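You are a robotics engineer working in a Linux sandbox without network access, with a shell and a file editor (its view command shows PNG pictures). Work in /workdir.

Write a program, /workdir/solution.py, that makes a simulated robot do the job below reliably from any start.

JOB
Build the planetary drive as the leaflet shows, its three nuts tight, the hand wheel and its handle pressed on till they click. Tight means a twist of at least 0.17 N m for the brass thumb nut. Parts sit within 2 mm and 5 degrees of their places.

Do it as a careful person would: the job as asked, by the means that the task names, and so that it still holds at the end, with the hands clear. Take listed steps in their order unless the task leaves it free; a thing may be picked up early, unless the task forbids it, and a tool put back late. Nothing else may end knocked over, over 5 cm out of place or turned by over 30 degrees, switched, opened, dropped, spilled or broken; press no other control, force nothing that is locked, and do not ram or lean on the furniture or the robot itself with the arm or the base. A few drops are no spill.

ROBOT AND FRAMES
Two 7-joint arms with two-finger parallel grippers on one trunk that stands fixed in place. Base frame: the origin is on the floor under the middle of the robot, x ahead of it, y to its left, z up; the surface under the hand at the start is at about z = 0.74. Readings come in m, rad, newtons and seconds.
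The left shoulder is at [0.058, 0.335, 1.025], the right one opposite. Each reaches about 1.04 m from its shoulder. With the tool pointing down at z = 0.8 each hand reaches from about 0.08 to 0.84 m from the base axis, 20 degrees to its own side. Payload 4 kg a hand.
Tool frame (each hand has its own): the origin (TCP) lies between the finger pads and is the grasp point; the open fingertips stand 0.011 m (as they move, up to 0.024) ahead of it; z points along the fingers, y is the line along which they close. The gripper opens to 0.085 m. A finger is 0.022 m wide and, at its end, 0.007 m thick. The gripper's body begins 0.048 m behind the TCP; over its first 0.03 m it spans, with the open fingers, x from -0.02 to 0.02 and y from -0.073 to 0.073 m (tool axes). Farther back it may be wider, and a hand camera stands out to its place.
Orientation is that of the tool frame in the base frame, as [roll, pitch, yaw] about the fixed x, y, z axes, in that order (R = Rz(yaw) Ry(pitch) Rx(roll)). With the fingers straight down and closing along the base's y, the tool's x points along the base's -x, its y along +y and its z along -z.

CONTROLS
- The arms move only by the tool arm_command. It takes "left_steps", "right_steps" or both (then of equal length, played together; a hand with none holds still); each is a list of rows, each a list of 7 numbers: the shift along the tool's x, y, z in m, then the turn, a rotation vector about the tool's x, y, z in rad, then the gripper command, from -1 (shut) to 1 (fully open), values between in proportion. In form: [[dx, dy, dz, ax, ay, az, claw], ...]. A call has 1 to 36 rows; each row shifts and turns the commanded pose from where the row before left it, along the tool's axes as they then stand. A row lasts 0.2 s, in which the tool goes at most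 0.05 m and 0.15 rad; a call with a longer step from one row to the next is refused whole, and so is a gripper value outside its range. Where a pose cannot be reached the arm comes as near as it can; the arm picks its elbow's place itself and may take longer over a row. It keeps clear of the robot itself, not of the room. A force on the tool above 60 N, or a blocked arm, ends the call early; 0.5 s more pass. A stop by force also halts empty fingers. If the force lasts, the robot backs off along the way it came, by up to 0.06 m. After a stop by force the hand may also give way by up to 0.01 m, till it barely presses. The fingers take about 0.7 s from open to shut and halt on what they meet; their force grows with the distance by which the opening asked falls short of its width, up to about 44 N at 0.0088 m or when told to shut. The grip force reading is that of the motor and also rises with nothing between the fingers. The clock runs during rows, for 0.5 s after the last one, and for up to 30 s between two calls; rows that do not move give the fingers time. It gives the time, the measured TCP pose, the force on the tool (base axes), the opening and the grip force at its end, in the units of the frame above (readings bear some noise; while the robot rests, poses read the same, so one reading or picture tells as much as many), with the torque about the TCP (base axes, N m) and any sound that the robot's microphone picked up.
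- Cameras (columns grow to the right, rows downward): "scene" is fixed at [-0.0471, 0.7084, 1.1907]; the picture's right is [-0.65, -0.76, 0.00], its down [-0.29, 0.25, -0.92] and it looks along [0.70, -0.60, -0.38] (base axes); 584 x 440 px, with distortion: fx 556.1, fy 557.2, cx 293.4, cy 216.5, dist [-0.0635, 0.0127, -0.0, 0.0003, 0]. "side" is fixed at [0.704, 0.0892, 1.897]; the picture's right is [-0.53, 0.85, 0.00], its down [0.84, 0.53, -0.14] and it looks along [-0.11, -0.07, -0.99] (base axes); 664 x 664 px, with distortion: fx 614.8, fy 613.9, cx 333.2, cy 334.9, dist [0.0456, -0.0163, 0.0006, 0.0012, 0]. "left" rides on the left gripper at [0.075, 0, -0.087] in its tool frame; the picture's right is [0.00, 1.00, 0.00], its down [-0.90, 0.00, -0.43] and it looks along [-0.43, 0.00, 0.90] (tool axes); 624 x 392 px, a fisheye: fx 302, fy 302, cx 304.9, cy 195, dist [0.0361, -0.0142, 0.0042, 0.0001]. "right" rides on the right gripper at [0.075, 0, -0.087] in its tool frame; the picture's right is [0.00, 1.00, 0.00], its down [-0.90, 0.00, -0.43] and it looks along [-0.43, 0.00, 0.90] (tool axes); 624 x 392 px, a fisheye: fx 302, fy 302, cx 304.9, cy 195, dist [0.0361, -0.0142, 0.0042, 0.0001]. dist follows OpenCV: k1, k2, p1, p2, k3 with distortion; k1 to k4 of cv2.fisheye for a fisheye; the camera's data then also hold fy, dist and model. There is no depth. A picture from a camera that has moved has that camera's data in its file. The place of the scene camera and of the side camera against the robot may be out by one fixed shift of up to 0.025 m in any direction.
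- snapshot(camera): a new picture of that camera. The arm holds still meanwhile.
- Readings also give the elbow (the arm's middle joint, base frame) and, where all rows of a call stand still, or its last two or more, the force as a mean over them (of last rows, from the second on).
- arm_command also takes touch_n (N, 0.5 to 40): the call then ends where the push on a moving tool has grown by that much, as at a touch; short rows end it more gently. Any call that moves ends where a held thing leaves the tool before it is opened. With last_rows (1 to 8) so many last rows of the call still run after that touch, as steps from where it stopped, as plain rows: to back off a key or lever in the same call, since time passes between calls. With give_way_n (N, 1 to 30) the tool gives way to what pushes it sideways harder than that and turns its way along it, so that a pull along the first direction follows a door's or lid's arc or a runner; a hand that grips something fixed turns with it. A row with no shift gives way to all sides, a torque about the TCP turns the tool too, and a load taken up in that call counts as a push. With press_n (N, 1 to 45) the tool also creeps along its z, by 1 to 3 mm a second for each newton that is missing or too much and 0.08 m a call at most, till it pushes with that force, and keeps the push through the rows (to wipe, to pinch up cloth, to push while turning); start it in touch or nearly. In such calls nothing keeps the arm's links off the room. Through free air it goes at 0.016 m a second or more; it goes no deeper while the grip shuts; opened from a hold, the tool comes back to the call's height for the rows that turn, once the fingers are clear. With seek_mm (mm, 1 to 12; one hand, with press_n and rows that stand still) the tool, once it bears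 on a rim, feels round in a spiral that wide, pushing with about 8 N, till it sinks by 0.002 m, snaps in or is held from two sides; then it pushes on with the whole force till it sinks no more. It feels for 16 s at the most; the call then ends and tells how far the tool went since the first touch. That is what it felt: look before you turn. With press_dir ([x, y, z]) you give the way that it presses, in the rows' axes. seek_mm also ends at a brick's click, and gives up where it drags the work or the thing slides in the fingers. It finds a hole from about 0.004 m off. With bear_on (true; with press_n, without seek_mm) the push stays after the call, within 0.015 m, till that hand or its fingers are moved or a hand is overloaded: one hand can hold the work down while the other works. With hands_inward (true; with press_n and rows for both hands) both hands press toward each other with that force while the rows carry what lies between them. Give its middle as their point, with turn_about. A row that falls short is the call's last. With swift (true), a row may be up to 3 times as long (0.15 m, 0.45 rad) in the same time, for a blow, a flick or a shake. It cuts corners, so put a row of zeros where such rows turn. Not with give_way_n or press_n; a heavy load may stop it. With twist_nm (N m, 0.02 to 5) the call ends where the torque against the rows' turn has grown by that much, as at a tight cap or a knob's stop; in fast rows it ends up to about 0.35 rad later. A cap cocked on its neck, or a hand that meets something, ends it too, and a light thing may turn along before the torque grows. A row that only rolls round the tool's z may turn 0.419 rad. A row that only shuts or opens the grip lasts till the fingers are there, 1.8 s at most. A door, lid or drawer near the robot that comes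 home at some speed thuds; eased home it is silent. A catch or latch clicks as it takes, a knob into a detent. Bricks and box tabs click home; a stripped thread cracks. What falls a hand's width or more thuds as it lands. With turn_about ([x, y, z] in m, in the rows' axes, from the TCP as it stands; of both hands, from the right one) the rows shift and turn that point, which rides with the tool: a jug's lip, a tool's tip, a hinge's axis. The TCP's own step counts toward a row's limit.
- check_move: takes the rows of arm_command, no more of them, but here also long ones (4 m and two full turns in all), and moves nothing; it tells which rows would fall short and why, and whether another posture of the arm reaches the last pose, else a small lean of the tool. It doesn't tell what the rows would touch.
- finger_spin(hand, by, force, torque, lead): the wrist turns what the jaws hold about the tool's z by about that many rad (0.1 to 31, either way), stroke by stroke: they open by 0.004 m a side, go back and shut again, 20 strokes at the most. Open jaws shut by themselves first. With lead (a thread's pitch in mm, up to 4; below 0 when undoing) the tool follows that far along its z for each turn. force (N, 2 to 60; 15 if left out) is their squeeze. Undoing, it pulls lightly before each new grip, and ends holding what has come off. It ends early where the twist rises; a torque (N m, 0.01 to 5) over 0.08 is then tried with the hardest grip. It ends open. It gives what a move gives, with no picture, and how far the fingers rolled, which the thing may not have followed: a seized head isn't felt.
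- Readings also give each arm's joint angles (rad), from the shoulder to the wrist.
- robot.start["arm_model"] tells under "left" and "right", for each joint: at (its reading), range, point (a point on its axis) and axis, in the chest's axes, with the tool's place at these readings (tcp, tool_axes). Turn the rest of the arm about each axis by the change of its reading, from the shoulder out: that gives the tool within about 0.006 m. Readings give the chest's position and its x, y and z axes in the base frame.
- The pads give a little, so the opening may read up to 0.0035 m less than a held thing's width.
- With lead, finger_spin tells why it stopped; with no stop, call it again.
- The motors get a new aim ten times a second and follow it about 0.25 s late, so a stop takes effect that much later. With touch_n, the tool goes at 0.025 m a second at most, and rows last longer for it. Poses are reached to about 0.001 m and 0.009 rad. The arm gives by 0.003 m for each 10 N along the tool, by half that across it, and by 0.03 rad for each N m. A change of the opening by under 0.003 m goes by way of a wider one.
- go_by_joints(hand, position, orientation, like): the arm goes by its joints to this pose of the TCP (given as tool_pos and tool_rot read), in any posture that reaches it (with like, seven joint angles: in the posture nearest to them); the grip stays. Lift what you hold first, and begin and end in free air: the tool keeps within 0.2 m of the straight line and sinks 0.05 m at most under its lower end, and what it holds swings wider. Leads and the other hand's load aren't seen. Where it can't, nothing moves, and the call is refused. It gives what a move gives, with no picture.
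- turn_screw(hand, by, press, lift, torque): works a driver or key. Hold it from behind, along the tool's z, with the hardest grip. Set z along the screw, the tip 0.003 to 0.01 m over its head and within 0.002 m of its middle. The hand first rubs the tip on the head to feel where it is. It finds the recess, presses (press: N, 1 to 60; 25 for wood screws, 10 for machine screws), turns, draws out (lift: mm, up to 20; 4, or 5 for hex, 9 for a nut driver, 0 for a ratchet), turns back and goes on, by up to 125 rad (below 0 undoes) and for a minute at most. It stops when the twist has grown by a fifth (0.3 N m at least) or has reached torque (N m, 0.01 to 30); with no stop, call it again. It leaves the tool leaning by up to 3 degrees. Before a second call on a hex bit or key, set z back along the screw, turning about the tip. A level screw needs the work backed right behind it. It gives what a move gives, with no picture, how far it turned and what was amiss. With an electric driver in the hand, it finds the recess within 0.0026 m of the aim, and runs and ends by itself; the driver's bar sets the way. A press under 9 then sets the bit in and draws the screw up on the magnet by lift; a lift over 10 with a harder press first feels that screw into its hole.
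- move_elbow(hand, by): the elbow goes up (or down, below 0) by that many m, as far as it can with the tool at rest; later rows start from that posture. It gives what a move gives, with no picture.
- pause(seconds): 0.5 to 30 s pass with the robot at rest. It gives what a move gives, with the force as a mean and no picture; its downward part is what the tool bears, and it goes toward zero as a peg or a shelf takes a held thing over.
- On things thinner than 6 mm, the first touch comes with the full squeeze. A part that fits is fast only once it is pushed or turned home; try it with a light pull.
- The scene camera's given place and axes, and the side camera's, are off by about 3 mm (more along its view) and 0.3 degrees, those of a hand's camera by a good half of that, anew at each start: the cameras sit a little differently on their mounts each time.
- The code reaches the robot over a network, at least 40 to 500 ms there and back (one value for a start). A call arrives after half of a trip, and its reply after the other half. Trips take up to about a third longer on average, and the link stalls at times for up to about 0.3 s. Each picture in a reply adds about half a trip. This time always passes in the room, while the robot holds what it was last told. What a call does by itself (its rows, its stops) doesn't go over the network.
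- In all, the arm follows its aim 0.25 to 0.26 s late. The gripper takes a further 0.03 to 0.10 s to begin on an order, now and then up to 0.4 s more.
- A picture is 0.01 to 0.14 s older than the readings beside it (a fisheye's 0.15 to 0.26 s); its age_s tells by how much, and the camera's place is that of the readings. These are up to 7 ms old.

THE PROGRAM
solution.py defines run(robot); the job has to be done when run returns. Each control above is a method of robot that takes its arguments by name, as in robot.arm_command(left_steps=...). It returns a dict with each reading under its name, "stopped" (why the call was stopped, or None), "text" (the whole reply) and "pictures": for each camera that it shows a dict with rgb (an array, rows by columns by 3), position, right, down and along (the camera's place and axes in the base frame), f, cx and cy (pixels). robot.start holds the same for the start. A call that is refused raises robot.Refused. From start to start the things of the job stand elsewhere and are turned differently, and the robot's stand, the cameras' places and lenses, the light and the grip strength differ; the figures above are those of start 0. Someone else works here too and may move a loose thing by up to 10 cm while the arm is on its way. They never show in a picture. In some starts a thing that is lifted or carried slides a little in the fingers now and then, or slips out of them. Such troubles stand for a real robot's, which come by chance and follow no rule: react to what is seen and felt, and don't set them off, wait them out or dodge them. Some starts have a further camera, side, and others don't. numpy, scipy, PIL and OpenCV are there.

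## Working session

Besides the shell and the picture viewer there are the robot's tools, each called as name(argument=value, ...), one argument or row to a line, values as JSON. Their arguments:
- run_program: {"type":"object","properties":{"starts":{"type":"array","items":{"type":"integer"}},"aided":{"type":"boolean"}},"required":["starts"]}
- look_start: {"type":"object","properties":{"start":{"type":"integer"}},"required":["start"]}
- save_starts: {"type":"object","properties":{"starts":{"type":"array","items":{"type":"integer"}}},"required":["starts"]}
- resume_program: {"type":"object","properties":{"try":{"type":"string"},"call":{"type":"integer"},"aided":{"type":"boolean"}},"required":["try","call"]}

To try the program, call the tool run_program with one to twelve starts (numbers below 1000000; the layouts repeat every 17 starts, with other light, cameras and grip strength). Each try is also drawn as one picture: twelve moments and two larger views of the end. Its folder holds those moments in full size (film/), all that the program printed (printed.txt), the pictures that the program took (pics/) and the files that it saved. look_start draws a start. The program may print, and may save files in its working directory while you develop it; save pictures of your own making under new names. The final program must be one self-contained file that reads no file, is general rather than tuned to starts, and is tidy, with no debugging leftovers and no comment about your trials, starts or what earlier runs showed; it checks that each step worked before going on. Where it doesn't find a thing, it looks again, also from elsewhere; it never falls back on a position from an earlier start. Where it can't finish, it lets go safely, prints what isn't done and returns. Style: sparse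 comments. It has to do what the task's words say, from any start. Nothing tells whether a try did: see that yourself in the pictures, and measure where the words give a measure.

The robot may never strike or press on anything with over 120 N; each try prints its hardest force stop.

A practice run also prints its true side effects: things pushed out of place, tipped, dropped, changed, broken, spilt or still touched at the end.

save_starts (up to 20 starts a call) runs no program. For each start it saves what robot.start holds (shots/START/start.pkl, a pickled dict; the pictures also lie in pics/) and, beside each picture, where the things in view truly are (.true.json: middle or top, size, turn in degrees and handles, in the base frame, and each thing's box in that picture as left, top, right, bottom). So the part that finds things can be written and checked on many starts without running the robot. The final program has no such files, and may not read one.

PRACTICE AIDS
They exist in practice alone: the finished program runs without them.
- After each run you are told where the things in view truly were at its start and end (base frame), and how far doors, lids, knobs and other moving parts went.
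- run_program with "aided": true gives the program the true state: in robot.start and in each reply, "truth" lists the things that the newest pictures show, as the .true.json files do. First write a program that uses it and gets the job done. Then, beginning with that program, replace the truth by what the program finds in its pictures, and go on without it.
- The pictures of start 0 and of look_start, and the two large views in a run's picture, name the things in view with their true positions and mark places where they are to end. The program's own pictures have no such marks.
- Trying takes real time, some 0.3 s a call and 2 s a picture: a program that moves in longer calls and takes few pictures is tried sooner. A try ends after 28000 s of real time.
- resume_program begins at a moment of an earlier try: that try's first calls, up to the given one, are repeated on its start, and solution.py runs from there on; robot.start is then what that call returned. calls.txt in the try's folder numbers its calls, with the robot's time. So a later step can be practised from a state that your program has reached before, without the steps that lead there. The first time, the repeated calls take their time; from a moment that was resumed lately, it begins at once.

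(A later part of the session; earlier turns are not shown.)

```bash
cd /workdir; cat src/d_vision.py src/e_find.py src/f_arm.py
```

```text
# ---------------------------------------------------------------- pictures

class View:
    """One hand-camera picture. `tool` is the TCP's frame, `mount` the camera's frame in it."""

    def __init__(self, picture, tool, mount, opening):
        self.rgb = np.ascontiguousarray(picture['rgb'])
        self.focal = np.array([picture['f'], picture.get('fy', picture['f'])], float)
        self.centre = np.array([picture['cx'], picture['cy']], float)
        self.dist = np.array(picture['dist'], float)
        self.tool, self.mount, self.opening = tool, mount, opening
        self.size = np.array(self.rgb.shape[1::-1])
        self.smooth = cv2.GaussianBlur(self.rgb.astype(np.float32), (0, 0), 0.6)
        self.field = self.tint = None

    @property
    def camera(self):
        return self.tool @ self.mount

    def pixels(self, q):
        r = np.hypot(q[..., 0], q[..., 1]) + 1e-9
        angle = np.arctan2(r, q[..., 2])
        k, a2 = self.dist, angle * angle
        scale = angle * (1 + a2 * (k[0] + a2 * (k[1] + a2 * (k[2] + a2 * k[3])))) / r
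        return q[..., :2] * scale[..., None] * self.focal + self.centre

    def project(self, points):
        return self.pixels(apply(inverse(self.camera), points))

    def sample(self, image, uv):
        uv = uv.astype(np.float32)
        return cv2.remap(image, uv[..., 0], uv[..., 1], cv2.INTER_LINEAR, borderMode=cv2.BORDER_REPLICATE)

    def sees(self, points):
        """Which points lie inside the picture and are not behind the gripper."""
        uv = self.project(points)
        seen = ((uv > 3) & (uv < self.size - 4)).all(-1)
        seen &= np.linalg.norm((uv - self.centre) / self.focal, axis=-1) < 1.04
        eye = self.mount[:3, 3]
        ray = apply(inverse(self.tool), points) - eye
        ray[np.abs(ray) < 1e-6] = 1e-6
        for low, high in finger_boxes(self.opening):
            a, b = (low - 1 - eye) / ray, (high + 1 - eye) / ray
            enter, leave = np.minimum(a, b).max(-1), np.maximum(a, b).min(-1)
            seen &= (enter > leave) | (enter > 1)
        return seen


def visible_edges(shape, T, view, others=()):
    """Edge points of `shape` at T that the view shows, past the (shape, pose) pairs in `others`."""
    eye = view.camera[:3, 3]
    points, directions = shape.edges(apply(inverse(T), eye))
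    world = apply(T, points)
    keep = view.sees(world) & (np.linalg.norm(
        view.project(apply(T, points + directions)) - view.project(world), axis=1)
        > 0.3 * view.focal[0] / np.linalg.norm(world - eye, axis=1))
    for other, pose in others:
        if keep.any():
            back = inverse(pose)
            keep[keep] = ~other.hides(apply(back, world[keep] + 0.3 * UP), apply(back, eye))
    return points[keep], directions[keep]


def image_normals(view, to_camera, points, directions):
    uv = view.pixels(apply(to_camera, points))
    along = view.pixels(apply(to_camera, points + 0.1 * directions)) - uv
    along /= np.linalg.norm(along, axis=1)[:, None] + 1e-12
    return uv, along[:, ::-1] * [1, -1]


def nearest_edges(view, uv, normal, reach):
    """For each point, the offset along its normal to the likeliest edge, and a weight for it."""
    steps = np.arange(-np.ceil(reach) - 1.5, np.ceil(reach) + 1.6, 0.5)
    profile = view.sample(view.smooth, uv[:, None] + normal[:, None] * steps[:, None])
    slope = np.linalg.norm(profile[:, 2:] - profile[:, :-2], axis=2)
    before, here, after = slope[:, :-2], slope[:, 1:-1], slope[:, 2:]
    at = steps[2:-2]
    peak = (here >= before) & (here > after)
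    best = np.argmax(peak * np.sqrt(here) * np.exp(-0.5 * (at / (0.6 * reach)) ** 2), axis=1)
    pick = np.arange(len(uv)), best
    offset = at[best] + 0.25 * (before[pick] - after[pick]) / np.minimum(before[pick] - 2 * here[pick] + after[pick], -1e-3)
    strength = here[pick] ** 2
    return offset, peak[pick] * strength / (strength + 8.0 ** 2)


def align(shape, views, place, spread, reaches=(4, 2.5, 1.5), others=()):
    """Edge fit. place(x, view) gives the part's pose and the camera's; spread is how free each of x is."""
    spread = np.asarray(spread, float)
    x, free = np.zeros(len(spread)), np.flatnonzero(spread)
    score, count = 0.0, 0

    def to_camera(x, view):
        part, camera = place(x, view)
        return inverse(camera) @ part

    for reach in reaches:
        edges = [(v, *visible_edges(shape, v.camera @ to_camera(x, v), v, others)) for v in views]
        edges = [e for e in edges if len(e[1]) > 5]
        if not edges:
            return x, 0.0, 0
        for _ in range(3):
            J, error, weight = [], [], []
            for view, points, directions in edges:
                uv, normal = image_normals(view, to_camera(x, view), points, directions)
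                offset, trust = nearest_edges(view, uv, normal, reach)
                columns = []
                for i in free:
                    step = np.zeros(len(x))
                    step[i] = 1e-3 * spread[i]
                    columns.append(((view.pixels(apply(to_camera(x + step, view), points)) - uv) * normal).sum(1) * 1e3)
                J.append(np.array(columns).T)
                error.append(offset)
                weight.append(trust)
            J, error, weight = np.vstack(J), np.concatenate(error), np.concatenate(weight)
            step, prior = np.zeros(len(free)), x[free] / spread[free]
            for _ in range(4):
                w = weight / (1 + ((error - J @ step) / (0.35 * reach)) ** 2)
                step = np.linalg.solve((J.T * w) @ J + np.eye(len(free)), (J.T * w) @ error - prior)
            x[free] += step * spread[free]
        score, count = float(np.mean(weight * np.exp(-((error - J @ step) / 0.8) ** 2))), len(error)
    return x, score, count


def fit_pose(shape, views, T, spread, reaches=(4, 2.5, 1.5), others=()):
    """Refines T; spread is per shift along and turn about the base axes. Gives the pose and a score, 0 to 1."""
    x, score, _ = align(shape, views, lambda x, view: (nudged(T, x), view.camera), spread, reaches, others)
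    return nudged(T, x), score


def edge_field(view):
    """Per pixel, the doubled angle of the edge's normal as a vector of length 0 (flat) to 1."""
    if view.field is None:
        gx, gy = (cv2.Sobel(view.smooth, cv2.CV_32F, *d) / 8 for d in ((1, 0), (0, 1)))
        xx, yy, xy = (gx * gx).sum(2), (gy * gy).sum(2), (gx * gy).sum(2)
        total = xx + yy
        floor = 25 + 0.5 * cv2.GaussianBlur(total, (0, 0), 2.0)
        view.field = cv2.GaussianBlur(np.dstack([xx - yy, 2 * xy]) / (total + floor)[..., None], (0, 0), 0.7)
    return view.field


def search(shape, views, T, radius, turns=(0.0,), others=(), axes=np.eye(3)[:2]):
    """Tries T at each of `turns` about its own axis, shifted along two axes. Gives the best pose and its support."""
    step = 1.4 * min(np.linalg.norm(v.camera[:3, 3] - T[:3, 3]) / v.focal[0] for v in views)
    line = np.arange(-np.ceil(radius / step), np.ceil(radius / step) + 1) * step
    shifts = np.stack(np.meshgrid(line, line), -1).reshape(-1, 2)
    shifts = shifts[np.linalg.norm(shifts, axis=1) <= radius + step / 2]
    best = (T, -1.0)
    for turn in turns:
        pose = T @ upright(0, 0, 0, turn)
        total, count = np.zeros(len(shifts)), 0
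        for view in views:
            points, directions = visible_edges(shape, pose, view, others)
            every = len(points) // 300 + 1
            points, directions = points[::every], directions[::every]
            if len(points) < 5:
                continue
            uv, normal = image_normals(view, inverse(view.camera) @ pose, points, directions)
            moves = np.array([view.project(apply(pose, points) + a) - uv for a in axes])
            field = view.sample(edge_field(view), uv + np.tensordot(shifts, moves, 1))
            total += field[..., 0] @ (normal[:, 0] ** 2 - normal[:, 1] ** 2) + field[..., 1] @ (2 * normal.prod(1))
            count += len(points)
        i = np.argmax(total)
        if count and total[i] / count > best[1]:
            best = shifted(pose, shifts[i] @ axes), total[i] / count
    return best


# ---------------------------------------------------------------- finding parts

TABLE = 740.0
SHAPES = make_shapes()
HUES = {'ring': (184, 14), 'planet': (22, 9), 'sun carrier': (45, 8), 'sun': (2, 9), 'bridge': (222, 14),
        'nut': (40, 9), 'handle': (125, 25)}
# Turn after which a part looks the same again; 0 for round ones.
PERIOD = {'base': THIRD, 'bearing': 0, 'pulley carrier': THIRD, 'ring': THIRD, 'planet': TOOTH, 'sun carrier': THIRD,
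          'sun': TOOTH, 'bridge': THIRD, 'nut': 0, 'wheel': 2 * np.pi, 'handle': 0}
FLAT = (4, 4, 0, 0, 0, 0.15)


def ramp(value, start, end):
    return np.clip((value - start) / (end - start), 0, 1)


def tint(view):
    """Hue, saturation and brightness of each pixel, with the grey of the table taken as white."""
    if view.tint is None:
        rgb = view.smooth[:250, 60:-60].reshape(-1, 3)[::7] + 1
        grey = rgb[(np.ptp(rgb, axis=1) < 0.3 * rgb.max(1)) & (rgb.max(1) > 0.8 * np.median(rgb.max(1)))]
        white = np.percentile(grey if len(grey) else rgb, 60, axis=0).astype(np.float32)
        view.tint = cv2.cvtColor(view.smooth / white, cv2.COLOR_RGB2HSV)
    return view.tint


def likeness(kind, view):
    """Per pixel, how much it looks like that kind of part."""
    hue, saturation, value = np.moveaxis(tint(view), 2, 0)
    if kind in HUES:
        middle, width = HUES[kind]
        return np.exp(-(wrap(hue - middle, 360) / width) ** 4) * ramp(saturation, *(0.1, 0.3) if kind == 'nut' else (0.2, 0.4))
    busy = ramp(cv2.GaussianBlur(np.abs(value - cv2.GaussianBlur(value, (0, 0), 3.0)), (0, 0), 1.5), 0.015, 0.07)
    if kind == 'clutter':
        return busy
    plain = cv2.erode(ramp(saturation, 0.35, 0.25), np.ones((5, 5)))
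    dark = ramp(value, 0.95, 0.6)
    return plain * {'base': dark, 'wheel': np.maximum(dark, 0.7 * busy), 'grey': 1}.get(kind, busy)


def clarity(view, points):
    """How well a view shows things on the table at these points: best from near and from above."""
    ray = view.camera[:3, 3] - points
    distance = np.linalg.norm(ray, axis=-1)
    return view.sees(points) * (np.maximum(ray[..., 2], 0) / distance) ** 3 * 300 / distance


def locate(kind, views, T, radius, others=(), any_turn=True):
    """Looks for the upright part within `radius` of T. Gives its pose and a score, 0 to 1."""
    shape, period = SHAPES[kind], PERIOD[kind]
    turns = np.arange(0, period, 5 / shape.radius if period > 1 else 0.13) if period and any_turn else (0.0,)
    if kind == 'wheel' and any_turn:
        T, radius = search(shape, views, T, radius, others=others)[0], 1.0
    T, support = search(shape, views, T, radius, turns, others)
    if support <= 0:
        return T, 0.0
    return fit_pose(shape, views, T, FLAT if period else FLAT[:2] + (0,) * 4, (3, 1.5), others)


def colour_match(kind, views, T):
    """How well the part's top has its colour, less how far its surroundings have that colour too."""
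    shape = SHAPES[kind]
    around = polar(shape.radius + 9, np.arange(0, 6.28, 0.1))
    means = []
    for points in (apply(T, shape.tops), apply(T, around)):
        found = np.concatenate([v.sample(likeness(kind if kind in HUES else 'grey', v), v.project(points)[None])[0][v.sees(points)]
                                for v in views])
        means.append(np.median(found) if len(found) else 0.0)
    return means[0] - 0.6 * means[1] * (kind in HUES)


def fit_in_hand(shape, view, hold, spread):
    """Refines a part's pose in the tool frame. The spread is along and about the tool's level axes and the part's own."""
    up = hold[:3, 2]
    ahead = np.cross([0, 1, 0], up)
    axes = np.c_[ahead, np.cross(up, ahead), up] / [np.linalg.norm(ahead), np.linalg.norm(ahead), 1]
    pivot = frame([0, 0, 20], axes)

    def moved(x):
        return pivot @ frame(x[:3], rot(x[3:] * [1, 1, 0])) @ inverse(pivot) @ hold @ upright(0, 0, 0, x[5])

    x, score, _ = align(shape, [view], lambda x, v: (v.tool @ moved(x), v.camera), spread)
    return moved(x), x, score


def find_leaflet(views, base):
    sheet = Sheet()
    views = sorted(views, key=lambda v: -clarity(v, base[:3, 3] + [[200, -200, 0], [200, 0, 0], [200, 200, 0]]).sum())[:5]
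    guesses = [frame(base[:3, 3] + [x, y, 3], rot([0, -np.pi / 3, 0])) for x in (160, 220, 280) for y in range(-150, 151, 60)]
    guesses = [search(sheet, views, search(sheet, views, T, 45)[0], 12) for T in guesses]
    T, score = fit_pose(sheet, views, max(guesses, key=lambda g: g[1])[0], (5, 5, 2, 0, 0.05, 0.05), (6, 4, 2))
    return T if score > 0.25 else None


class Chart:
    """The views laid over the table, seen from above."""
    CELL = 2.0

    def __init__(self, views, low, high):
        self.views = views
        xy = np.meshgrid(*(np.arange(a, b, self.CELL) for a, b in zip(low, high)), indexing='ij')
        self.points = np.dstack([*xy, np.full_like(xy[0], TABLE + 10)])
        self.pixels = [v.project(self.points) for v in views]
        coarse = self.points[::3, ::3]
        self.weights = np.array([cv2.resize(cv2.erode(clarity(v, coarse), np.ones((3, 3))), xy[0].shape[::-1])
                                 for v in views]) ** 2
        self.open = np.ones(xy[0].shape, bool)

    def close(self, points, margin):
        taken = np.zeros(self.open.shape, np.uint8)
        cells = np.rint((points[:, :2] - self.points[0, 0, :2]) / self.CELL).astype(int)
        taken[tuple(cells[((cells >= 0) & (cells < taken.shape)).all(1)].T)] = 1
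        self.open &= cv2.distanceTransform(1 - taken, cv2.DIST_L2, 3) * self.CELL > margin

    def blend(self, kind):
        seen = sum(w * v.sample(likeness(kind, v), uv) for v, uv, w in zip(self.views, self.pixels, self.weights))
        return seen / (self.weights.sum(0) + 1e-3)

    def border(self):
        """The y of the yellow line that parts this job from the next, if it shows."""
        yellow = np.percentile(self.blend('sun carrier'), 65, axis=0)
        return self.points[0, np.argmax(yellow), 1] if yellow.max() > 0.3 else None

    def peaks(self, kind):
        """Places that have the part's colour and size, the likeliest first."""
        shape = SHAPES[kind]
        line = np.arange(-(shape.radius // self.CELL) - 8, shape.radius // self.CELL + 9) * self.CELL
        r = np.hypot(*np.meshgrid(line, line))
        counts, ends = np.histogram(np.linalg.norm(shape.tops[:, :2], axis=1), np.arange(0, shape.radius + 4, 4))
        inside = np.interp(r, ends[1:] - 2, counts / (ends[1:] - 2), right=0)
        around = (r > shape.radius + 6) & (r < shape.radius + 14)
        match = cv2.filter2D(self.blend(kind), -1, inside / inside.sum() - 0.7 * around / around.sum())
        tops = (match == cv2.dilate(match, np.ones((11, 11)))) & (match > 0.15) & self.open
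        return self.points[tops][np.argsort(-match[tops])]

    def find(self, kind, count, border=None, least=0.3):
        """Poses of up to `count` upright parts of this kind; their places are closed to later searches."""
        shape, tried, found = SHAPES[kind], [], []
        for place in [p for p in self.peaks(kind) if border is None or p[1] > border - 38][:count + 6]:
            rim = place + polar(0.7 * shape.radius, np.arange(6))
            views = sorted(self.views, key=lambda v: -clarity(v, rim).mean())[:3]
            T, score = locate(kind, views, upright(*place[:2], TABLE), 9 + 0.1 * shape.radius)
            tried.append((score * colour_match(kind, views, T), T))
            if sum(s > 0.5 for s, _ in tried) >= count:
                break
        log(kind, ' '.join(f'{s:.2f}({T[0,3]:.0f},{T[1,3]:.0f})' for s, T in tried))
        for score, T in sorted(tried, key=lambda t: -t[0]):
            if score > least and len(found) < count and all(apart(T[:3, 3], F[:3, 3]) > shape.radius for F in found):
                found.append(T)
                self.close(apply(T, shape.hull), 9)
        return found


def calibrate(views, base):
    """Fits the cameras' mounts (one list of views for each hand) and the base's pose to each other."""
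    mounts = [group[0].mount for group in views]
    hand = {id(v): i for i, group in enumerate(views) for v in group}

    def mount(x, i):
        return nudged(mounts[i], x[6 + 6 * i:12 + 6 * i])

    spread = [5, 5, 0.1, 0, 0, 0.05] + [0.3, 0.3, 0.3, 0.003, 0.003, 0.003] * len(views)
    x, score, _ = align(SHAPES['base'], sum(views, []), lambda x, v: (nudged(base, x), v.tool @ mount(x, hand[id(v)])),
                        spread, (6, 4, 2.5, 1.5))
    return nudged(base, x), [mount(x, i) for i in range(len(views))], score


# ---------------------------------------------------------------- arms

REACH, WRIST = 729.0, 309.5
MOUNT = frame([75.2, 0.0, -87.4], rot([0.0, -0.4446, 0.0]) @ rot_z(np.pi / 2))
# Rear box, camera, its stick, body, wrist camera and wrist, in the tool frame.
BODY = np.array([[[-65, -16, -125], [-20, 16, -81]], [[62, -16, -120], [99, 16, -82]], [[30, -6, -130], [70, 6, -102]],
                 [[-41, -41, -150], [41, 41, -98]], [[25, -48, -180], [80, 48, -138]], [[-48, -48, -360], [48, 48, -140]]])


class Trouble(Exception):
    """A step did not work out; it may be tried again."""


def tool_frame(position, yaw=0.0, pitch=0.0):
    """Fingers down, turned by yaw; a positive pitch swings them away from the camera's side."""
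    return frame(position, rot_z(yaw) @ rot([0.0, -pitch, 0.0]) @ DOWN)


def hand_boxes(opening):
    return np.vstack([finger_boxes(opening), BODY])


def hand_corners(T, opening):
    boxes = hand_boxes(opening)
    return apply(T, np.vstack([np.c_[boxes[:, i, 0], boxes[:, j, 1], boxes[:, 1, 2]] for i in (0, 1) for j in (0, 1)]))


def clearance(T, opening, points):
    """The gap between the hand at T and the nearest of the points, 30 at most."""
    p = apply(inverse(T), points)
    p = p[(np.abs(p[:, :2]) < 130).all(1) & (p[:, 2] < 55)]
    gap = 30.0
    for low, high in hand_boxes(opening):
        near = p[p[:, 2] < high[2] + gap]
        if len(near):
            gap = min(gap, np.sqrt((np.maximum(np.maximum(low - near, near - high), 0) ** 2).sum(1).min()))
    return gap


class Arm:
    def __init__(self, robot, side):
        self.robot, self.side = robot, side
        self.sign = 1 if side == 'left' else -1
        self.shoulder = 1000 * np.add(robot.start['chest position'], robot.start['arm_model'][side]['point'][1])
        self.mount = MOUNT
        self.read(robot.start)
        self.aim, self.asked = self.tool, min(self.opening, 85.0)
        self.held, self.hold = None, None

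    def read(self, reply):
        self.reply = reply
        self.tool = frame(1000 * np.array(reply[self.side + '_tool_pos']),
                          Rotation.from_euler('xyz', reply[self.side + '_tool_rot']).as_matrix())
        self.opening = 1000 * reply[self.side + '_grip_width']
        self.force = np.array(reply[self.side + '_force'])
        self.torque = np.array(reply[self.side + '_ft_torque'])
        return reply

    def bearing(self, position):
        return np.arctan2(position[1] - self.shoulder[1], position[0] - self.shoulder[0])

    def yaw_and_lean(self, T):
        """The yaw is unwrapped to the range that the wrist can turn through."""
        axis = np.array([T[1, 2], -T[0, 2], 0.0])
        lean = axis * np.arccos(np.clip(-T[2, 2], -1, 1)) / (np.linalg.norm(axis) + 1e-12)
        middle = self.bearing(T[:3, 3]) + 2.65 * self.sign
        return middle + wrap(yaw_of(rot(-lean) @ T[:3, :3] @ DOWN) - middle), lean

    def wound(self, T):
        """How far the wrist is turned from the end of its range that points the tool straight ahead."""
        return self.sign * (self.yaw_and_lean(T)[0] - self.bearing(T[:3, 3]))

    def facing(self, place, wound, pitch=0.0):
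        return tool_frame(place, self.bearing(place) + self.sign * wound, pitch)

    def stretch(self, T):
        return np.linalg.norm(T[:3, 3] - WRIST * T[:3, 2] - self.shoulder)

    def reaches(self, T):
        if self.stretch(T) > REACH or self.sign * T[1, 3] < -260:
            return False
        return 0.05 < self.wound(T) < 5.25

    def leaned(self, T):
        """T, leaning toward the shoulder as far as it takes to be in reach."""
        if self.stretch(T) <= REACH + 1:
            return T
        axis = np.cross(T[:3, 2], T[:3, 3] - self.shoulder)
        step = rot(0.004 * axis / np.linalg.norm(axis))
        for _ in range(250):
            if self.stretch(T) <= REACH + 1:
                break
            T = frame(T[:3, 3], step @ T[:3, :3])
        return T

    def between(self, A, B, stride, twist):
        """Poses from A (left out) to B, at most `stride` mm and `twist` rad apart."""
        (yaw_a, lean_a), (yaw_b, lean_b) = self.yaw_and_lean(A), self.yaw_and_lean(B)
        shift, turn = B[:3, 3] - A[:3, 3], abs(yaw_b - yaw_a) + np.linalg.norm(lean_b - lean_a)
        count = int(np.ceil(max(np.linalg.norm(shift) / stride, turn / twist, 0.5)))
        return [frame(A[:3, 3] + s * shift, rot(lean_a + s * (lean_b - lean_a)) @ rot_z(yaw_a + s * (yaw_b - yaw_a)) @ DOWN)
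                for s in np.arange(1, count + 1) / count]

    def row(self, step=np.eye(4)):
        return [*map(float, step[:3, 3] / 1000), *map(float, rotvec(step[:3, :3])), self.asked / 42.5 - 1]

    def rows(self, path, speed, start=None):
        rows, at = [], self.aim if start is None else start
        poses = [T for A, B in zip((at, *path), path) for T in self.between(A, B, 0.05 * speed, 0.0365)]
        for T, following in zip(poses, poses[1:] + [None]):
            step = None if following is None else inverse(at) @ following
            if step is None or np.linalg.norm(step[:3, 3]) > 0.205 * speed or np.linalg.norm(rotvec(step[:3, :3])) > 0.148:
                rows.append(self.row(inverse(at) @ T))
                at = T
        return rows

    def send(self, rows, **options):
        """Plays the rows and keeps track of the commanded pose. False where the call was stopped."""
        for first in range(0, len(rows), 36):
            batch = rows[first:first + 36]
            self.read(self.robot.arm_command(**{self.side + '_steps': batch}, **options))
            for r in batch:
                self.aim = self.aim @ frame(1000 * np.array(r[:3]), rot(r[3:6]))
            stopped = self.reply['stopped'] or 'out of reach' in self.reply['text']
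            if stopped or 'press_n' in options:
                self.aim = self.tool
            if stopped:
                return False
        return True

    def move(self, *path, speed=240.0, opening=None, rest=0, **options):
        if opening is not None:
            self.asked = opening
        return self.send(self.rows(path, speed) + [self.row()] * rest, **options)

    def grip(self, opening):
        self.asked = opening
        self.send([self.row()])

    def settle(self, T, points, tolerance, tries=5):
        """Corrects the aim till the points (tool frame) are over their places at T. Gives the miss that is left."""
        for left in range(tries, -1, -1):
            miss = np.linalg.norm((apply(T, points) - apply(self.tool, points))[:, :2], axis=1).max()
            if miss < tolerance or miss > 8 or not left:
                return miss
            self.move(T @ inverse(self.tool) @ self.aim)

    def view(self, reply):
        return View(reply['pictures'][self.side], self.tool, self.mount, self.opening)

    def look(self):
        return self.view(self.robot.snapshot(camera=self.side))
```

```bash
cd /workdir; cat src/g_plan.py src/h_bench.py src/i_hand.py src/j_job.py
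```

```text
# ---------------------------------------------------------------- planning

ROUND = tuple(np.arange(24) * np.pi / 12)
# Where the fingertips go on each part: (point, yaws of the tool there) pairs, and the width that they meet.
GRIPS = {
    'bearing': ([((0, 0, 3.5), ROUND)], 26),
    'pulley carrier': ([((0, 0, 22), ROUND)], 10),
    'ring': ([(polar(STUD_CIRCLE, a) + 12 * UP, (a - np.pi / 2, a + np.pi / 2)) for a in SPOKES], 18),
    'planet': ([((0, 0, 11.3), ROUND)], 16),
    'sun carrier': ([((0, 0, 28), ROUND)], 10),
    'sun': ([((0, 0, 27), ROUND)], 10),
    'bridge': ([(polar(29, a) + 8 * UP, (a, a + np.pi)) for a in SPOKES], 10),
    'nut': ([((0, 0, 7.5), ROUND)], 24),
    'wheel': ([((0, 0, 3), ROUND)], 54),
    'handle': ([((0, 0, 12), ROUND)], 19),
}
SPARE = 9.0
SLIGHT = np.radians([0, 3, 6, 9, 12])
STEEP = np.radians([0, 6, 12, 18, 24, 30, 36, 42, 48])


class Part:
    def __init__(self, kind, pose):
        self.kind, self.pose = kind, pose

    @property
    def shape(self):
        return SHAPES[self.kind]

    @property
    def place(self):
        return self.pose[:3, 3]

    @property
    def width(self):
        return GRIPS[self.kind][1]


def grasps(kind, leans):
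    """Frames of the tool in the part's frame. A leaning pad keeps its lower corner at the grip's level."""
    places, width = GRIPS[kind]
    for point, yaws in places:
        for yaw in yaws:
            for pitch in {*leans, *-leans}:
                corner = np.sign(pitch) * min(11, 2 / (abs(np.sin(pitch)) + 1e-6))
                T = tool_frame(point + UP * corner * np.sin(pitch), yaw, pitch)
                yield T @ frame([corner - 11 * np.sign(pitch), 0, -fingertip(width)])


def alike(kind, T):
    """The poses in which a part sits the same as at T."""
    period = PERIOD[kind] or np.pi / 12
    return [T @ upright(0, 0, 0, turn) for turn in np.arange(0, 2 * np.pi - 0.01, period)]


def crowding(T, opening, points):
    """Cost of the hand's nearness to the points and the table."""
    corners = hand_corners(T, opening)
    if corners[apply(inverse(T), corners)[:, 2] < -5, 2].min() < TABLE + 10:
        return np.inf
    gap = clearance(T, opening, points)
    return np.inf if gap < 1 else 0.25 * max(7 - gap, 0) ** 2 + 0.03 * max(15 - gap, 0)


def turning(arm, A, B):
    return 0.4 * abs(arm.yaw_and_lean(A)[0] - arm.yaw_and_lean(B)[0])


def leaning(T):
    return 15 * np.arccos(np.clip(-T[2, 2], -1, 1))


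def cheapest(options, extra):
    """The (cost, option) with the least cost once extra(option), which is dear to work out, is added."""
    best = np.inf, None
    for cost, option in sorted(options, key=lambda o: o[0]):
        if cost >= best[0]:
            break
        cost += extra(option, best[0] - cost)
        if cost < best[0]:
            best = cost, option
    return best


class Target:
    """Equally good poses for a part, each to be reached from `rise` above."""

    def __init__(self, kind, goals, rise, points):
        self.opening, self.goals, self.rise, self.known = GRIPS[kind][1] + 6, goals, rise, {}
        self.points = points[np.linalg.norm(points[:, :2] - goals[0][:2, 3], axis=1) < 300]

    def crowding(self, T):
        key = tuple(np.rint(T[:3] * [50, 50, 50, 1]).ravel())
            self.known[key] = crowding(T, self.opening, self.points)

    def best(self, arm, grasp, start):
        """(cost, goal) for a hand that comes from `start` and has the part in this grasp."""
        options = [(turning(arm, start, goal @ grasp), goal) for goal in self.goals
                   if arm.stretch(shifted(goal @ grasp, self.rise * UP)) <= REACH + 2 and arm.reaches(goal @ grasp)]
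        return cheapest(options, lambda goal, _: self.crowding(goal @ grasp))


def best_grasp(arms, part, leans, points, onward):
    """The (cost, (arm, grasp)) for taking a part; onward(arm, grasp) is the cost of what follows."""
    own = part.shape.hull[::2]
    points = points[np.linalg.norm(points[:, :2] - part.place[:2], axis=1) < 330]
    options = [(leaning(H) + turning(arm, arm.aim, part.pose @ H) + penalty, (arm, H))
               for H in grasps(part.kind, leans) for arm, penalty in arms if arm.reaches(part.pose @ H)]

    def extra(option, budget):
        arm, H = option
        cost = onward(arm, H)
        if cost >= budget or clearance(H, part.width + SPARE, own) < 0.3:
            return np.inf
        return cost + crowding(part.pose @ H, part.width + SPARE, points)

    return cheapest(options, extra)


class Relief:
    """Heights of the points' surroundings, widened by a margin."""
    CELL, CORNER = 4.0, np.array([-200.0, -1000.0])

    def __init__(self, points, margin):
        self.heights = np.full((400, 500), TABLE, np.float32)
        np.maximum.at(self.heights, self.cells(points), points[:, 2])
        size = 2 * int(margin / self.CELL) + 1
        self.heights = cv2.dilate(self.heights, cv2.getStructuringElement(cv2.MORPH_ELLIPSE, (size, size)))

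    def cells(self, points):
        return tuple(np.clip(np.rint((points[:, :2] - self.CORNER) / self.CELL).astype(int), 0, [399, 499]).T)

    def depth(self, points):
        """How far the points would have to rise to be above it."""
        return (self.heights[self.cells(points)] - points[:, 2]).max()


def hand_points(opening):
    points = []
    for low, high in hand_boxes(opening):
        lines = [np.linspace(a, b, int((b - a) / 12) + 2) for a, b in zip(low, high)]
        grid = np.stack(np.meshgrid(*lines), -1).reshape(-1, 3)
        points.append(grid[((grid == low) | (grid == high)).any(1)])
    return np.vstack(points)


def route(arm, goal, points):
    """Poses from the arm's aim to over `goal` that keep the hand and its load clear. A load is carried low."""
    relief = Relief(points, 20)
    body = np.vstack([hand_points(w) for w in {round(arm.opening), round(arm.opening if arm.held else arm.asked)}])
    if arm.held:
        body = np.vstack([body, apply(arm.hold, arm.held.shape.hull[::3] * [1, 1, 0])])

    def lifted(T, z):
        return arm.leaned(frame([*T[:2, 3], z], T[:3, :3]))

    def profile(corners):
        poses = corners[:1] + [T for A, B in zip(corners, corners[1:]) for T in arm.between(A, B, 10, 0.045)]
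        z = np.array([T[2, 3] for T in poses])
        if arm.held:
            z[1:-1] = z.min()
        slope = 12 * np.abs(np.subtract.outer(*[np.arange(len(z))] * 2))
        for _ in range(3):
            z = z + [max(relief.depth(apply(lifted(T, h), body)) + 15, 0) for T, h in zip(poses, z)]
            z = (grey_closing(z, 11, mode='nearest') - slope).max(1)
        return len(z) + 0.5 * np.sum(z > TABLE + 190) + np.abs(np.diff(z)).sum() / 15, [lifted(T, h) for T, h in zip(poses, z)]

    ways = [[arm.aim, goal]]
    x = min(arm.aim[0, 3], goal[0, 3], 740)
    if max(arm.aim[0, 3], goal[0, 3]) > 780:
        ways.append([arm.aim] + [shifted(T, [x - T[0, 3], 0, 0]) for T in ways[0] if T[0, 3] > x] + [goal])
    return min(map(profile, ways), key=lambda way: way[0])[1]


# ---------------------------------------------------------------- the bench and what lies on it

STOCK = {'ring': 2, 'bridge': 1, 'sun carrier': 1, 'planet': 6, 'sun': 1, 'handle': 1, 'nut': 3, 'wheel': 1,
         'pulley carrier': 1, 'bearing': 2}


class Bench:
    """Both arms and what they have seen."""

    def __init__(self, robot):
        self.robot = robot
        self.arms = [Arm(robot, 'left'), Arm(robot, 'right')]
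        self.active = None
        self.base = self.leaflet = self.border = None
        self.loose, self.built = [], []
        self.clutter = np.zeros((0, 3))

    def obstacles(self, *without):
        parts = [p for p in [self.base] + self.built + self.loose if p and p not in without]
        sheet = [] if self.leaflet is None else [apply(self.leaflet, Sheet().hull)]
        return np.vstack([apply(p.pose, p.shape.hull) for p in parts] + sheet + [self.clutter])

    def travel(self, arm, T, opening=None, rest=1):
        if self.active is not arm:
            for other in self.arms:
                if other is not arm:
                    self.park(other)
            self.active = arm
        self.go(arm, T, opening, rest)

    def go(self, arm, T, opening=None, rest=1):
        T = arm.leaned(T)
        if opening is not None:
            arm.asked = opening
        path, speed = route(arm, T, self.obstacles(arm.held)), 150 if arm.held else 240
        rows = arm.rows(path, speed)
        if path[-1][2, 3] > T[2, 3] + 0.01:
            rows += [arm.row()] + arm.rows([T], speed, path[-1])
        if not arm.send(rows + [arm.row()] * rest):
            raise Trouble(f'the {arm.side} hand was stopped: {arm.reply["stopped"]}')
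        if np.linalg.norm(arm.tool[:3, 3] - T[:3, 3]) > 10:
            raise Trouble(f'the {arm.side} hand fell short')

    def park(self, arm):
        place = np.array([300, 480 * arm.sign, 1000])
        if np.linalg.norm(arm.aim[:3, 3] - place) > 20:
            self.go(arm, arm.facing(place, np.clip(arm.wound(arm.aim), 0.5, 4.0)), rest=0)

    def look_from(self, arm, place, wound=0.1, pitch=0.0):
        self.travel(arm, arm.facing(place, wound, pitch), opening=85)
        return arm.look()

    def sweep(self, arm, shift=0.0):
        """Pictures of the table on this arm's side."""
        x, y = self.base.place[:2]
        y += 250 * arm.sign + shift
        return [self.look_from(arm, [x + ahead, y, TABLE + up - abs(shift)], pitch=pitch)
                for ahead, up, pitch in ((-250, 220, 0.0), (-90, 225, 0.1), (50, 240, 0.4))]

    def circle_base(self, arm):
        place = self.base.place + 150 * UP
        inward = polar(-max(apart(place, arm.shoulder) - 690, 0), arm.bearing(place))
        return [self.look_from(arm, place + inward, wound) for wound in (0.1, 1.7, 3.2, 4.6)]

    def survey(self):
        views = [[arm.view(self.robot.start)] if arm.side in self.robot.start['pictures'] else [] for arm in self.arms]
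        for place in ([450, 130, 1020], [480, 0, 960], [520, 200, 980], [500, -150, 980]):
            views[0].append(self.look_from(self.arms[0], np.array(place, float), pitch=0.2))
            found = Chart(sum(views, []), (350, -400), (900, 450)).find('base', 1, least=0.22)
            if found:
                break
        else:
            raise Trouble('the base was not found')
        self.base = Part('base', upright(*found[0][:3, 3], wrap(yaw_of(found[0]), THIRD)))
        near = []
        for arm, group in zip(self.arms, views):
            group += self.sweep(arm)
            near.append(self.circle_base(arm))
            group += near[-1]
        self.base.pose, mounts, score = calibrate([g[-7:] for g in views], self.base.pose)
        log('base', np.round(self.base.place, 2), yaw_of(self.base.pose), score)
        if score < 0.3:
            raise Trouble('the base does not look as it should')
        for arm, group, mount in zip(self.arms, views, mounts):
            arm.mount = mount
            log(np.round(mount[:3, 3] - MOUNT[:3, 3], 2), np.round(1000 * rotvec(mount[:3, :3] @ MOUNT[:3, :3].T), 1))
            for view in group:
                view.mount = mount
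        views = sum(views, [])
        self.leaflet = find_leaflet(views, self.base.pose)
        self.take_stock(views)

    def take_stock(self, views, centre=None, radius=None):
        """Finds the loose parts anew, all over the table or within `radius` of `centre`."""
        low, high = self.base.place[:2] + [-385, -620], self.base.place[:2] + [350, 515]
        if centre is not None:
            low, high = np.maximum(low, centre[:2] - radius), np.minimum(high, centre[:2] + radius)
        chart = Chart(views, low, high)
        if self.border is None:
            self.border = chart.border()
        self.loose = [p for p in self.loose if p in (a.held for a in self.arms)
                      or not ((p.place[:2] > low + 10) & (p.place[:2] < high - 10)).all()]
        chart.close(self.obstacles(), 7)
        for kind, count in STOCK.items():
            count -= sum(p.kind == kind for p in self.loose + self.built)
            if count > 0:
                self.loose += [Part(kind, T) for T in chart.find(kind, count, self.border)]
        if centre is None and self.border is not None:
            foreign = chart.open & (chart.points[..., 1] < self.border - 25) & (chart.blend('clutter') > 0.5)
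            self.clutter = chart.points[foreign][::2] + 35 * UP


# ---------------------------------------------------------------- taking, carrying and setting down

class Handler(Bench):
    def arm_costs(self):
        return [(arm, 0 if arm is self.active else 1.5) for arm in self.arms]

    def plan_direct(self, part, target):
        """(cost, (arm, grasp)) for taking the part to the target in one grip."""
        return best_grasp(self.arm_costs(), part, SLIGHT, self.obstacles(part),
                          lambda arm, H: target.best(arm, H, part.pose @ H)[0])

    def free_spots(self, part):
        points = self.obstacles(part)[::3, :2]
        spots = np.mgrid[self.base.place[0] - 300:self.base.place[0] - 60:20, -240:330:20].reshape(2, -1).T
        room = cKDTree(points).query(spots)[0] - part.shape.radius
        cost = np.linalg.norm(spots - self.base.place[:2] + [150, 0], axis=1) + 8 * np.maximum(55 - room, 0)
        spots = spots[np.argsort(cost)][room[np.argsort(cost)] > 20][:40:4]
        return [Target(part.kind, alike('nut', upright(*spot, TABLE))[::2], 20, self.obstacles(part)) for spot in spots]

    def plan_relay(self, part):
        """(cost, (arm, grasp)) for moving the part to a spot that is handier."""
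        spots = self.free_spots(part)
        return best_grasp(self.arm_costs(), part, STEEP, self.obstacles(part),
                          lambda arm, H: self.best_spot(arm, H, part.pose @ H, spots)[0])

    @staticmethod
    def best_spot(arm, grasp, start, spots):
        for rank, spot in enumerate(spots):
            cost, goal = spot.best(arm, grasp, start)
            if goal is not None:
                return cost + 0.3 * rank, goal
        return np.inf, None

    def fetch(self, kind, goal, rise):
        """Takes a part of this kind in a grip that serves for the goal. Gives the arm that holds it."""
        target = Target(kind, alike(kind, goal), rise, self.obstacles(*self.loose))
        for _ in range(4):
            parts = [p for p in self.loose if p.kind == kind]
            if not parts:
                raise Trouble(f'no {kind} in sight')
            plans = [(*self.plan_direct(p, target), p) for p in parts]
            cost, choice, part = min(plans, key=lambda plan: plan[0])
            log('direct', [float(round(p[0], 1)) for p in plans])
            if cost > 9:
                plans = [(*self.plan_relay(p), p) for p in parts]
                relay = min(plans, key=lambda plan: plan[0])
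                log('relay', [float(round(p[0], 1)) for p in plans])
                if relay[0] + 6 < cost:
                    self.pick(relay[2], *relay[1])
                    self.set_down(relay[1][0])
                    continue
            if choice is None:
                raise Trouble(f'no way to grip the {kind}')
            self.pick(part, *choice)
            return choice[0]
        raise Trouble(f'the {kind} stays out of reach')

    def neighbours(self, part):
        return [(p.shape, p.pose) for p in [self.base] + self.built + self.loose
                if p is not part and apart(p.place, part.place) < p.shape.radius + part.shape.radius + 60]

    def pick(self, part, arm, grasp):
        T = part.pose @ grasp
        log('pick', part.kind, arm.side, np.round(part.place), 'yaw', round(arm.yaw_and_lean(T)[0], 2), 'lean', round(np.degrees(leaning(T) / 15)))
        points = self.obstacles()
        above = next(S for S in (arm.leaned(shifted(T, up * UP)) for up in range(30, 200, 10))
                     if clearance(S, 85, points) > 12 and S[2, 3] - T[2, 3] > part.shape.height - 10)
        self.travel(arm, above, opening=85)
        view = arm.look()
        pose, score = locate(part.kind, [view], part.pose, 9, self.neighbours(part), any_turn=PERIOD[part.kind] == TOOTH)
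        match = colour_match(part.kind, [view], pose)
        log(f'  seen {np.round(pose[:3, 3] - part.place, 1)} score {score:.2f} colour {match:.2f}')
        if score * match < 0.3:
            raise Trouble(f'the {part.kind} is not where it was')
        turned = pose @ upright(0, 0, 0, -yaw_of(inverse(part.pose) @ pose) * (PERIOD[part.kind] == TOOTH))
        T, part.pose = turned @ grasp, pose
        arm.move(arm.leaned(shifted(T, (above[2, 3] - T[2, 3]) * UP)), opening=part.width + SPARE, rest=1)
        rise = min(max(part.shape.height + TABLE - (T[2, 3] - fingertip(part.width)) + 4, 12), 22)
        arm.move(shifted(T, rise * UP))
        arm.settle(shifted(T, rise * UP), [[0, 0, 24]], 1.2, 2)
        if not arm.move(shifted(arm.aim, -UP * (arm.tool[2, 3] - T[2, 3])), touch_n=5) and arm.tool[2, 3] > T[2, 3] + 2.5:
            raise Trouble(f'the fingers met something over the {part.kind}')
        arm.grip(0)
        log(f'  gripped {arm.opening:.1f} err {np.round(arm.tool[:3, 3] - T[:3, 3], 1)} F {arm.force}')
        if not -4 < arm.opening - part.width < 2:
            raise Trouble(f'the {part.kind} is not between the fingers')
        hold = inverse(arm.tool) @ part.pose
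        grip_point = apply(hold @ inverse(part.pose) @ T, [0, 0, 24])
        arm.held, arm.hold = part, shifted(hold, [0, -grip_point[1], 0])
        self.lift(arm, 25)

    def lift(self, arm, by):
        if not arm.move(arm.leaned(shifted(arm.aim, by * UP)), speed=120):
            raise Trouble(f'the {arm.side} hand was stopped: {arm.reply["stopped"]}')

    def check_hold(self, arm):
        """Measures how the part lies in the fingers."""
        part, view = arm.held, arm.look()
        if arm.opening < part.width - 5:
            raise Trouble(f'the {part.kind} has slipped out')
        T = arm.tool @ arm.hold
        turns = np.arange(-5, 6) * min(0.05, 1.5 / part.shape.radius) * bool(PERIOD[part.kind])
        found, support = search(part.shape, [view], T, 4, np.unique(turns), axes=np.array([arm.tool[:3, 1], np.cross(arm.tool[:3, 1], T[:3, 2])]))
        spin = 0.05 * bool(PERIOD[part.kind])
        fixed = fit_in_hand(part.shape, view, arm.hold, [1, 0.5, 0, 0, 0, spin])
        start = inverse(arm.tool) @ found
        moved = fit_in_hand(part.shape, view, start, [1, 0.5, 0, 0, 0, spin])
        free = fit_in_hand(part.shape, view, max(fixed, moved, key=lambda f: f[2])[0], [1, 0.5, 1, 0.002, 0.03, spin])
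        for name, (hold, x, score) in (('fixed', fixed), ('moved', moved), ('free', free)):
            d = inverse(arm.hold) @ hold
            log(f'  hold {name} {np.round(hold[:3, 3] - arm.hold[:3, 3], 2)} {np.round(np.degrees(rotvec(hold[:3, :3] @ arm.hold[:3, :3].T)), 1)} score {score:.2f}')
        fixed = moved if moved[2] > fixed[2] + 0.03 else fixed
        hold, x, score = free if part.kind in ('ring', 'bridge') or free[2] > fixed[2] + 0.08 else fixed
        if score > 0.3:
            arm.hold = hold

    def release(self, arm, pose):
        part = arm.held
        arm.grip(part.width + 6)
        part.pose, arm.held = pose, None
        return part

    def set_down(self, arm):
        part = arm.held
        goal = self.best_spot(arm, inverse(arm.hold), arm.aim, self.free_spots(part))[1]
        if goal is None:
            raise Trouble(f'no room to set down the {part.kind}')
        T = goal @ inverse(arm.hold)
        log('set down at', np.round(goal[:3, 3]))
        self.travel(arm, shifted(T, 12 * UP))
        arm.move(shifted(T, -4 * UP), touch_n=3)
        pose = arm.tool @ arm.hold
        log('  down', np.round(pose[:3, 3] - goal[:3, 3], 1), arm.reply['stopped'])
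        self.release(arm, upright(*pose[:2, 3], TABLE, yaw_of(pose)))
        self.lift(arm, part.shape.height + 15)


# ---------------------------------------------------------------- the job

class Job(Handler):
    def seat(self, height, radius=0.0, angle=0.0, yaw=0.0):
        return self.base.pose @ upright(*polar(radius, angle)[:2], height, yaw)

    def carrier_angle(self):
        carrier = [p for p in self.built if 'carrier' in p.kind][-1]
        return np.pi / 3 + wrap(yaw_of(inverse(self.base.pose) @ carrier.pose) - np.pi / 3, THIRD)

    def steps(self):
        """The leaflet's steps: kind, a function that gives its seat, and how far above that it first touches."""
        def planet(height, spoke):
            a = self.carrier_angle() + spoke
            return self.seat(height, PIN_CIRCLE, a, -2 * a - TOOTH / 2)

        def sun(height):
            return self.seat(height, yaw=np.pi / 3 + 4 * (self.carrier_angle() - np.pi / 3))

        steps = [('bearing', lambda: self.seat(9), 7.5), ('pulley carrier', lambda: self.seat(10.5, yaw=np.pi / 3), 5.5)]
        for height, top in ((30.2, 'sun carrier'), (55.2, 'sun')):
            steps.append(('ring', lambda h=height: self.seat(h), 94.5 - height))
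            steps += [('planet', lambda h=height, a=a: planet(h, a), 16.5) for a in SPOKES]
            steps.append((top, lambda h=height: sun(h), 13.5))
        steps += [('bridge', lambda: self.seat(80.4), 25), ('bearing', lambda: self.seat(82.9), 22.5)]
        steps += [('nut', lambda a=a: self.seat(87.4, STUD_CIRCLE, a), 7) for a in SPOKES]
        steps.append(('wheel', lambda: self.seat(96.6, yaw=-np.pi / 2), 8.5))
        steps.append(('handle', lambda: self.built[-1].pose @ upright(WHEEL_PIN, 0, 11.7), 15))
        return steps

    def bring(self, arm, seat, rise):
        """Brings the held part just over its seat. Gives the one of the seat's equal poses that it is headed for."""
        part = arm.held
        goal = Target(part.kind, alike(part.kind, seat), rise, self.obstacles(part)).best(arm, inverse(arm.hold), arm.aim)[1]
        if goal is None:
            raise Trouble(f'the {part.kind} cannot be brought to its place in this grip')
        self.travel(arm, shifted(goal, UP * (rise + 10)) @ inverse(arm.hold))
        self.check_hold(arm)
        T = shifted(goal, (rise + 3) * UP) @ inverse(arm.hold)
        if not arm.move(T, speed=100):
            raise Trouble(f'the {part.kind} met something on the way down')
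        holes = polar(STUD_CIRCLE, np.array(SPOKES)) if part.kind in ('ring', 'bridge') else [[0, 0, 0]]
        miss = arm.settle(T, apply(arm.hold, holes), 0.45)
        log(f'  over seat: yaw {arm.yaw_and_lean(T)[0]:.2f} lean {np.degrees(leaning(T) / 15):.0f} miss {miss:.2f}', self.where(arm, goal))
        return goal

    def where(self, arm, goal):
        E = arm.tool @ arm.hold
        return f'{np.round(E[:3, 3] - goal[:3, 3], 2)} rot {np.round(np.degrees(rotvec(E[:3, :3] @ goal[:3, :3].T)), 1)} F {arm.force} M {arm.torque} w {arm.opening:.1f}'

    def above(self, arm, goal):
        return (arm.tool @ arm.hold)[2, 3] - goal[2, 3]

    def lower(self, arm, goal, depth=0.0):
        arm.move(shifted(arm.aim, -UP * (self.above(arm, goal) - depth + 4)), touch_n=10)
        log('  lowered', self.where(arm, goal))
        for _ in range(2):
            if self.above(arm, goal) < depth + 1.5:
                return
            arm.send([arm.row()] * 3, press_n=12, seek_mm=3, press_dir=list(-arm.aim[2, :3]))
            log('  sought', self.where(arm, goal), arm.reply['text'][:300])
        if self.above(arm, goal) > depth + 1.5:
            raise Trouble(f'the {arm.held.kind} does not go down')

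    def leave(self, arm, goal):
        part = self.release(arm, goal)
        self.loose.remove(part)
        self.built.append(part)
        self.lift(arm, TABLE + 135 - (arm.aim[2, 3] - 24) + 15 * (part.kind in ('wheel', 'handle')))
        arm.move(opening=85, rest=4)
        view = arm.look()
        for p in self.built[::-1]:
            if p is part or 'carrier' in p.kind:
                others = [(q.shape, q.pose) for q in [self.base] + self.built if q is not p]
                pose, score = fit_pose(p.shape, [view], p.pose, (1, 1, 1, 0, 0, 0.1 * bool(PERIOD[p.kind])), others=others)
                log(f'  built {p.kind} {np.round(pose[:3, 3] - p.place, 2)} yaw {np.degrees(yaw_of(inverse(p.pose) @ pose)):.1f} score {score:.2f}')
                if 'carrier' in p.kind:
                    pose, score = fit_pose(p.shape, [view], p.pose, (0.1, 0.1, 0, 0, 0, 0.1), others=others)
                    p.pose = p.pose @ upright(0, 0, 0, yaw_of(inverse(p.pose) @ pose))
                    break

    def fit(self, kind, seat, rise):
        arm = self.fetch(kind, seat, rise)
        goal = self.bring(arm, seat, rise)
        self.lower(arm, goal)
        self.leave(arm, goal)

    def recover(self, kind):
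        arm = self.active
        if arm.held and arm.opening < arm.held.width - 5:
            self.loose.remove(arm.held)
            arm.held = None
        if arm.held:
            self.lift(arm, 30)
            self.set_down(arm)
            return
        if arm.opening < 80 and arm.asked == 0:
            arm.grip(arm.opening + 8)
        centre = np.array([*arm.tool[:2, 3], TABLE])
        views = [self.look_from(arm, centre + [0, 0, 170], wound) for wound in (0.1, 1.8, 3.5)]
        self.take_stock(views, centre, 130)
        if sum(p.kind == kind for p in self.loose + self.built) < STOCK[kind]:
            self.take_stock(views + self.sweep(self.arms[0]) + self.sweep(self.arms[1]))

    def attempt(self, kind, seat, rise):
        for _ in range(3):
            try:
                return self.fit(kind, seat(), rise)
            except Trouble as trouble:
                log('TROUBLE', trouble)
                self.recover(kind)
        raise Trouble(f'the {kind} could not be fitted')
```

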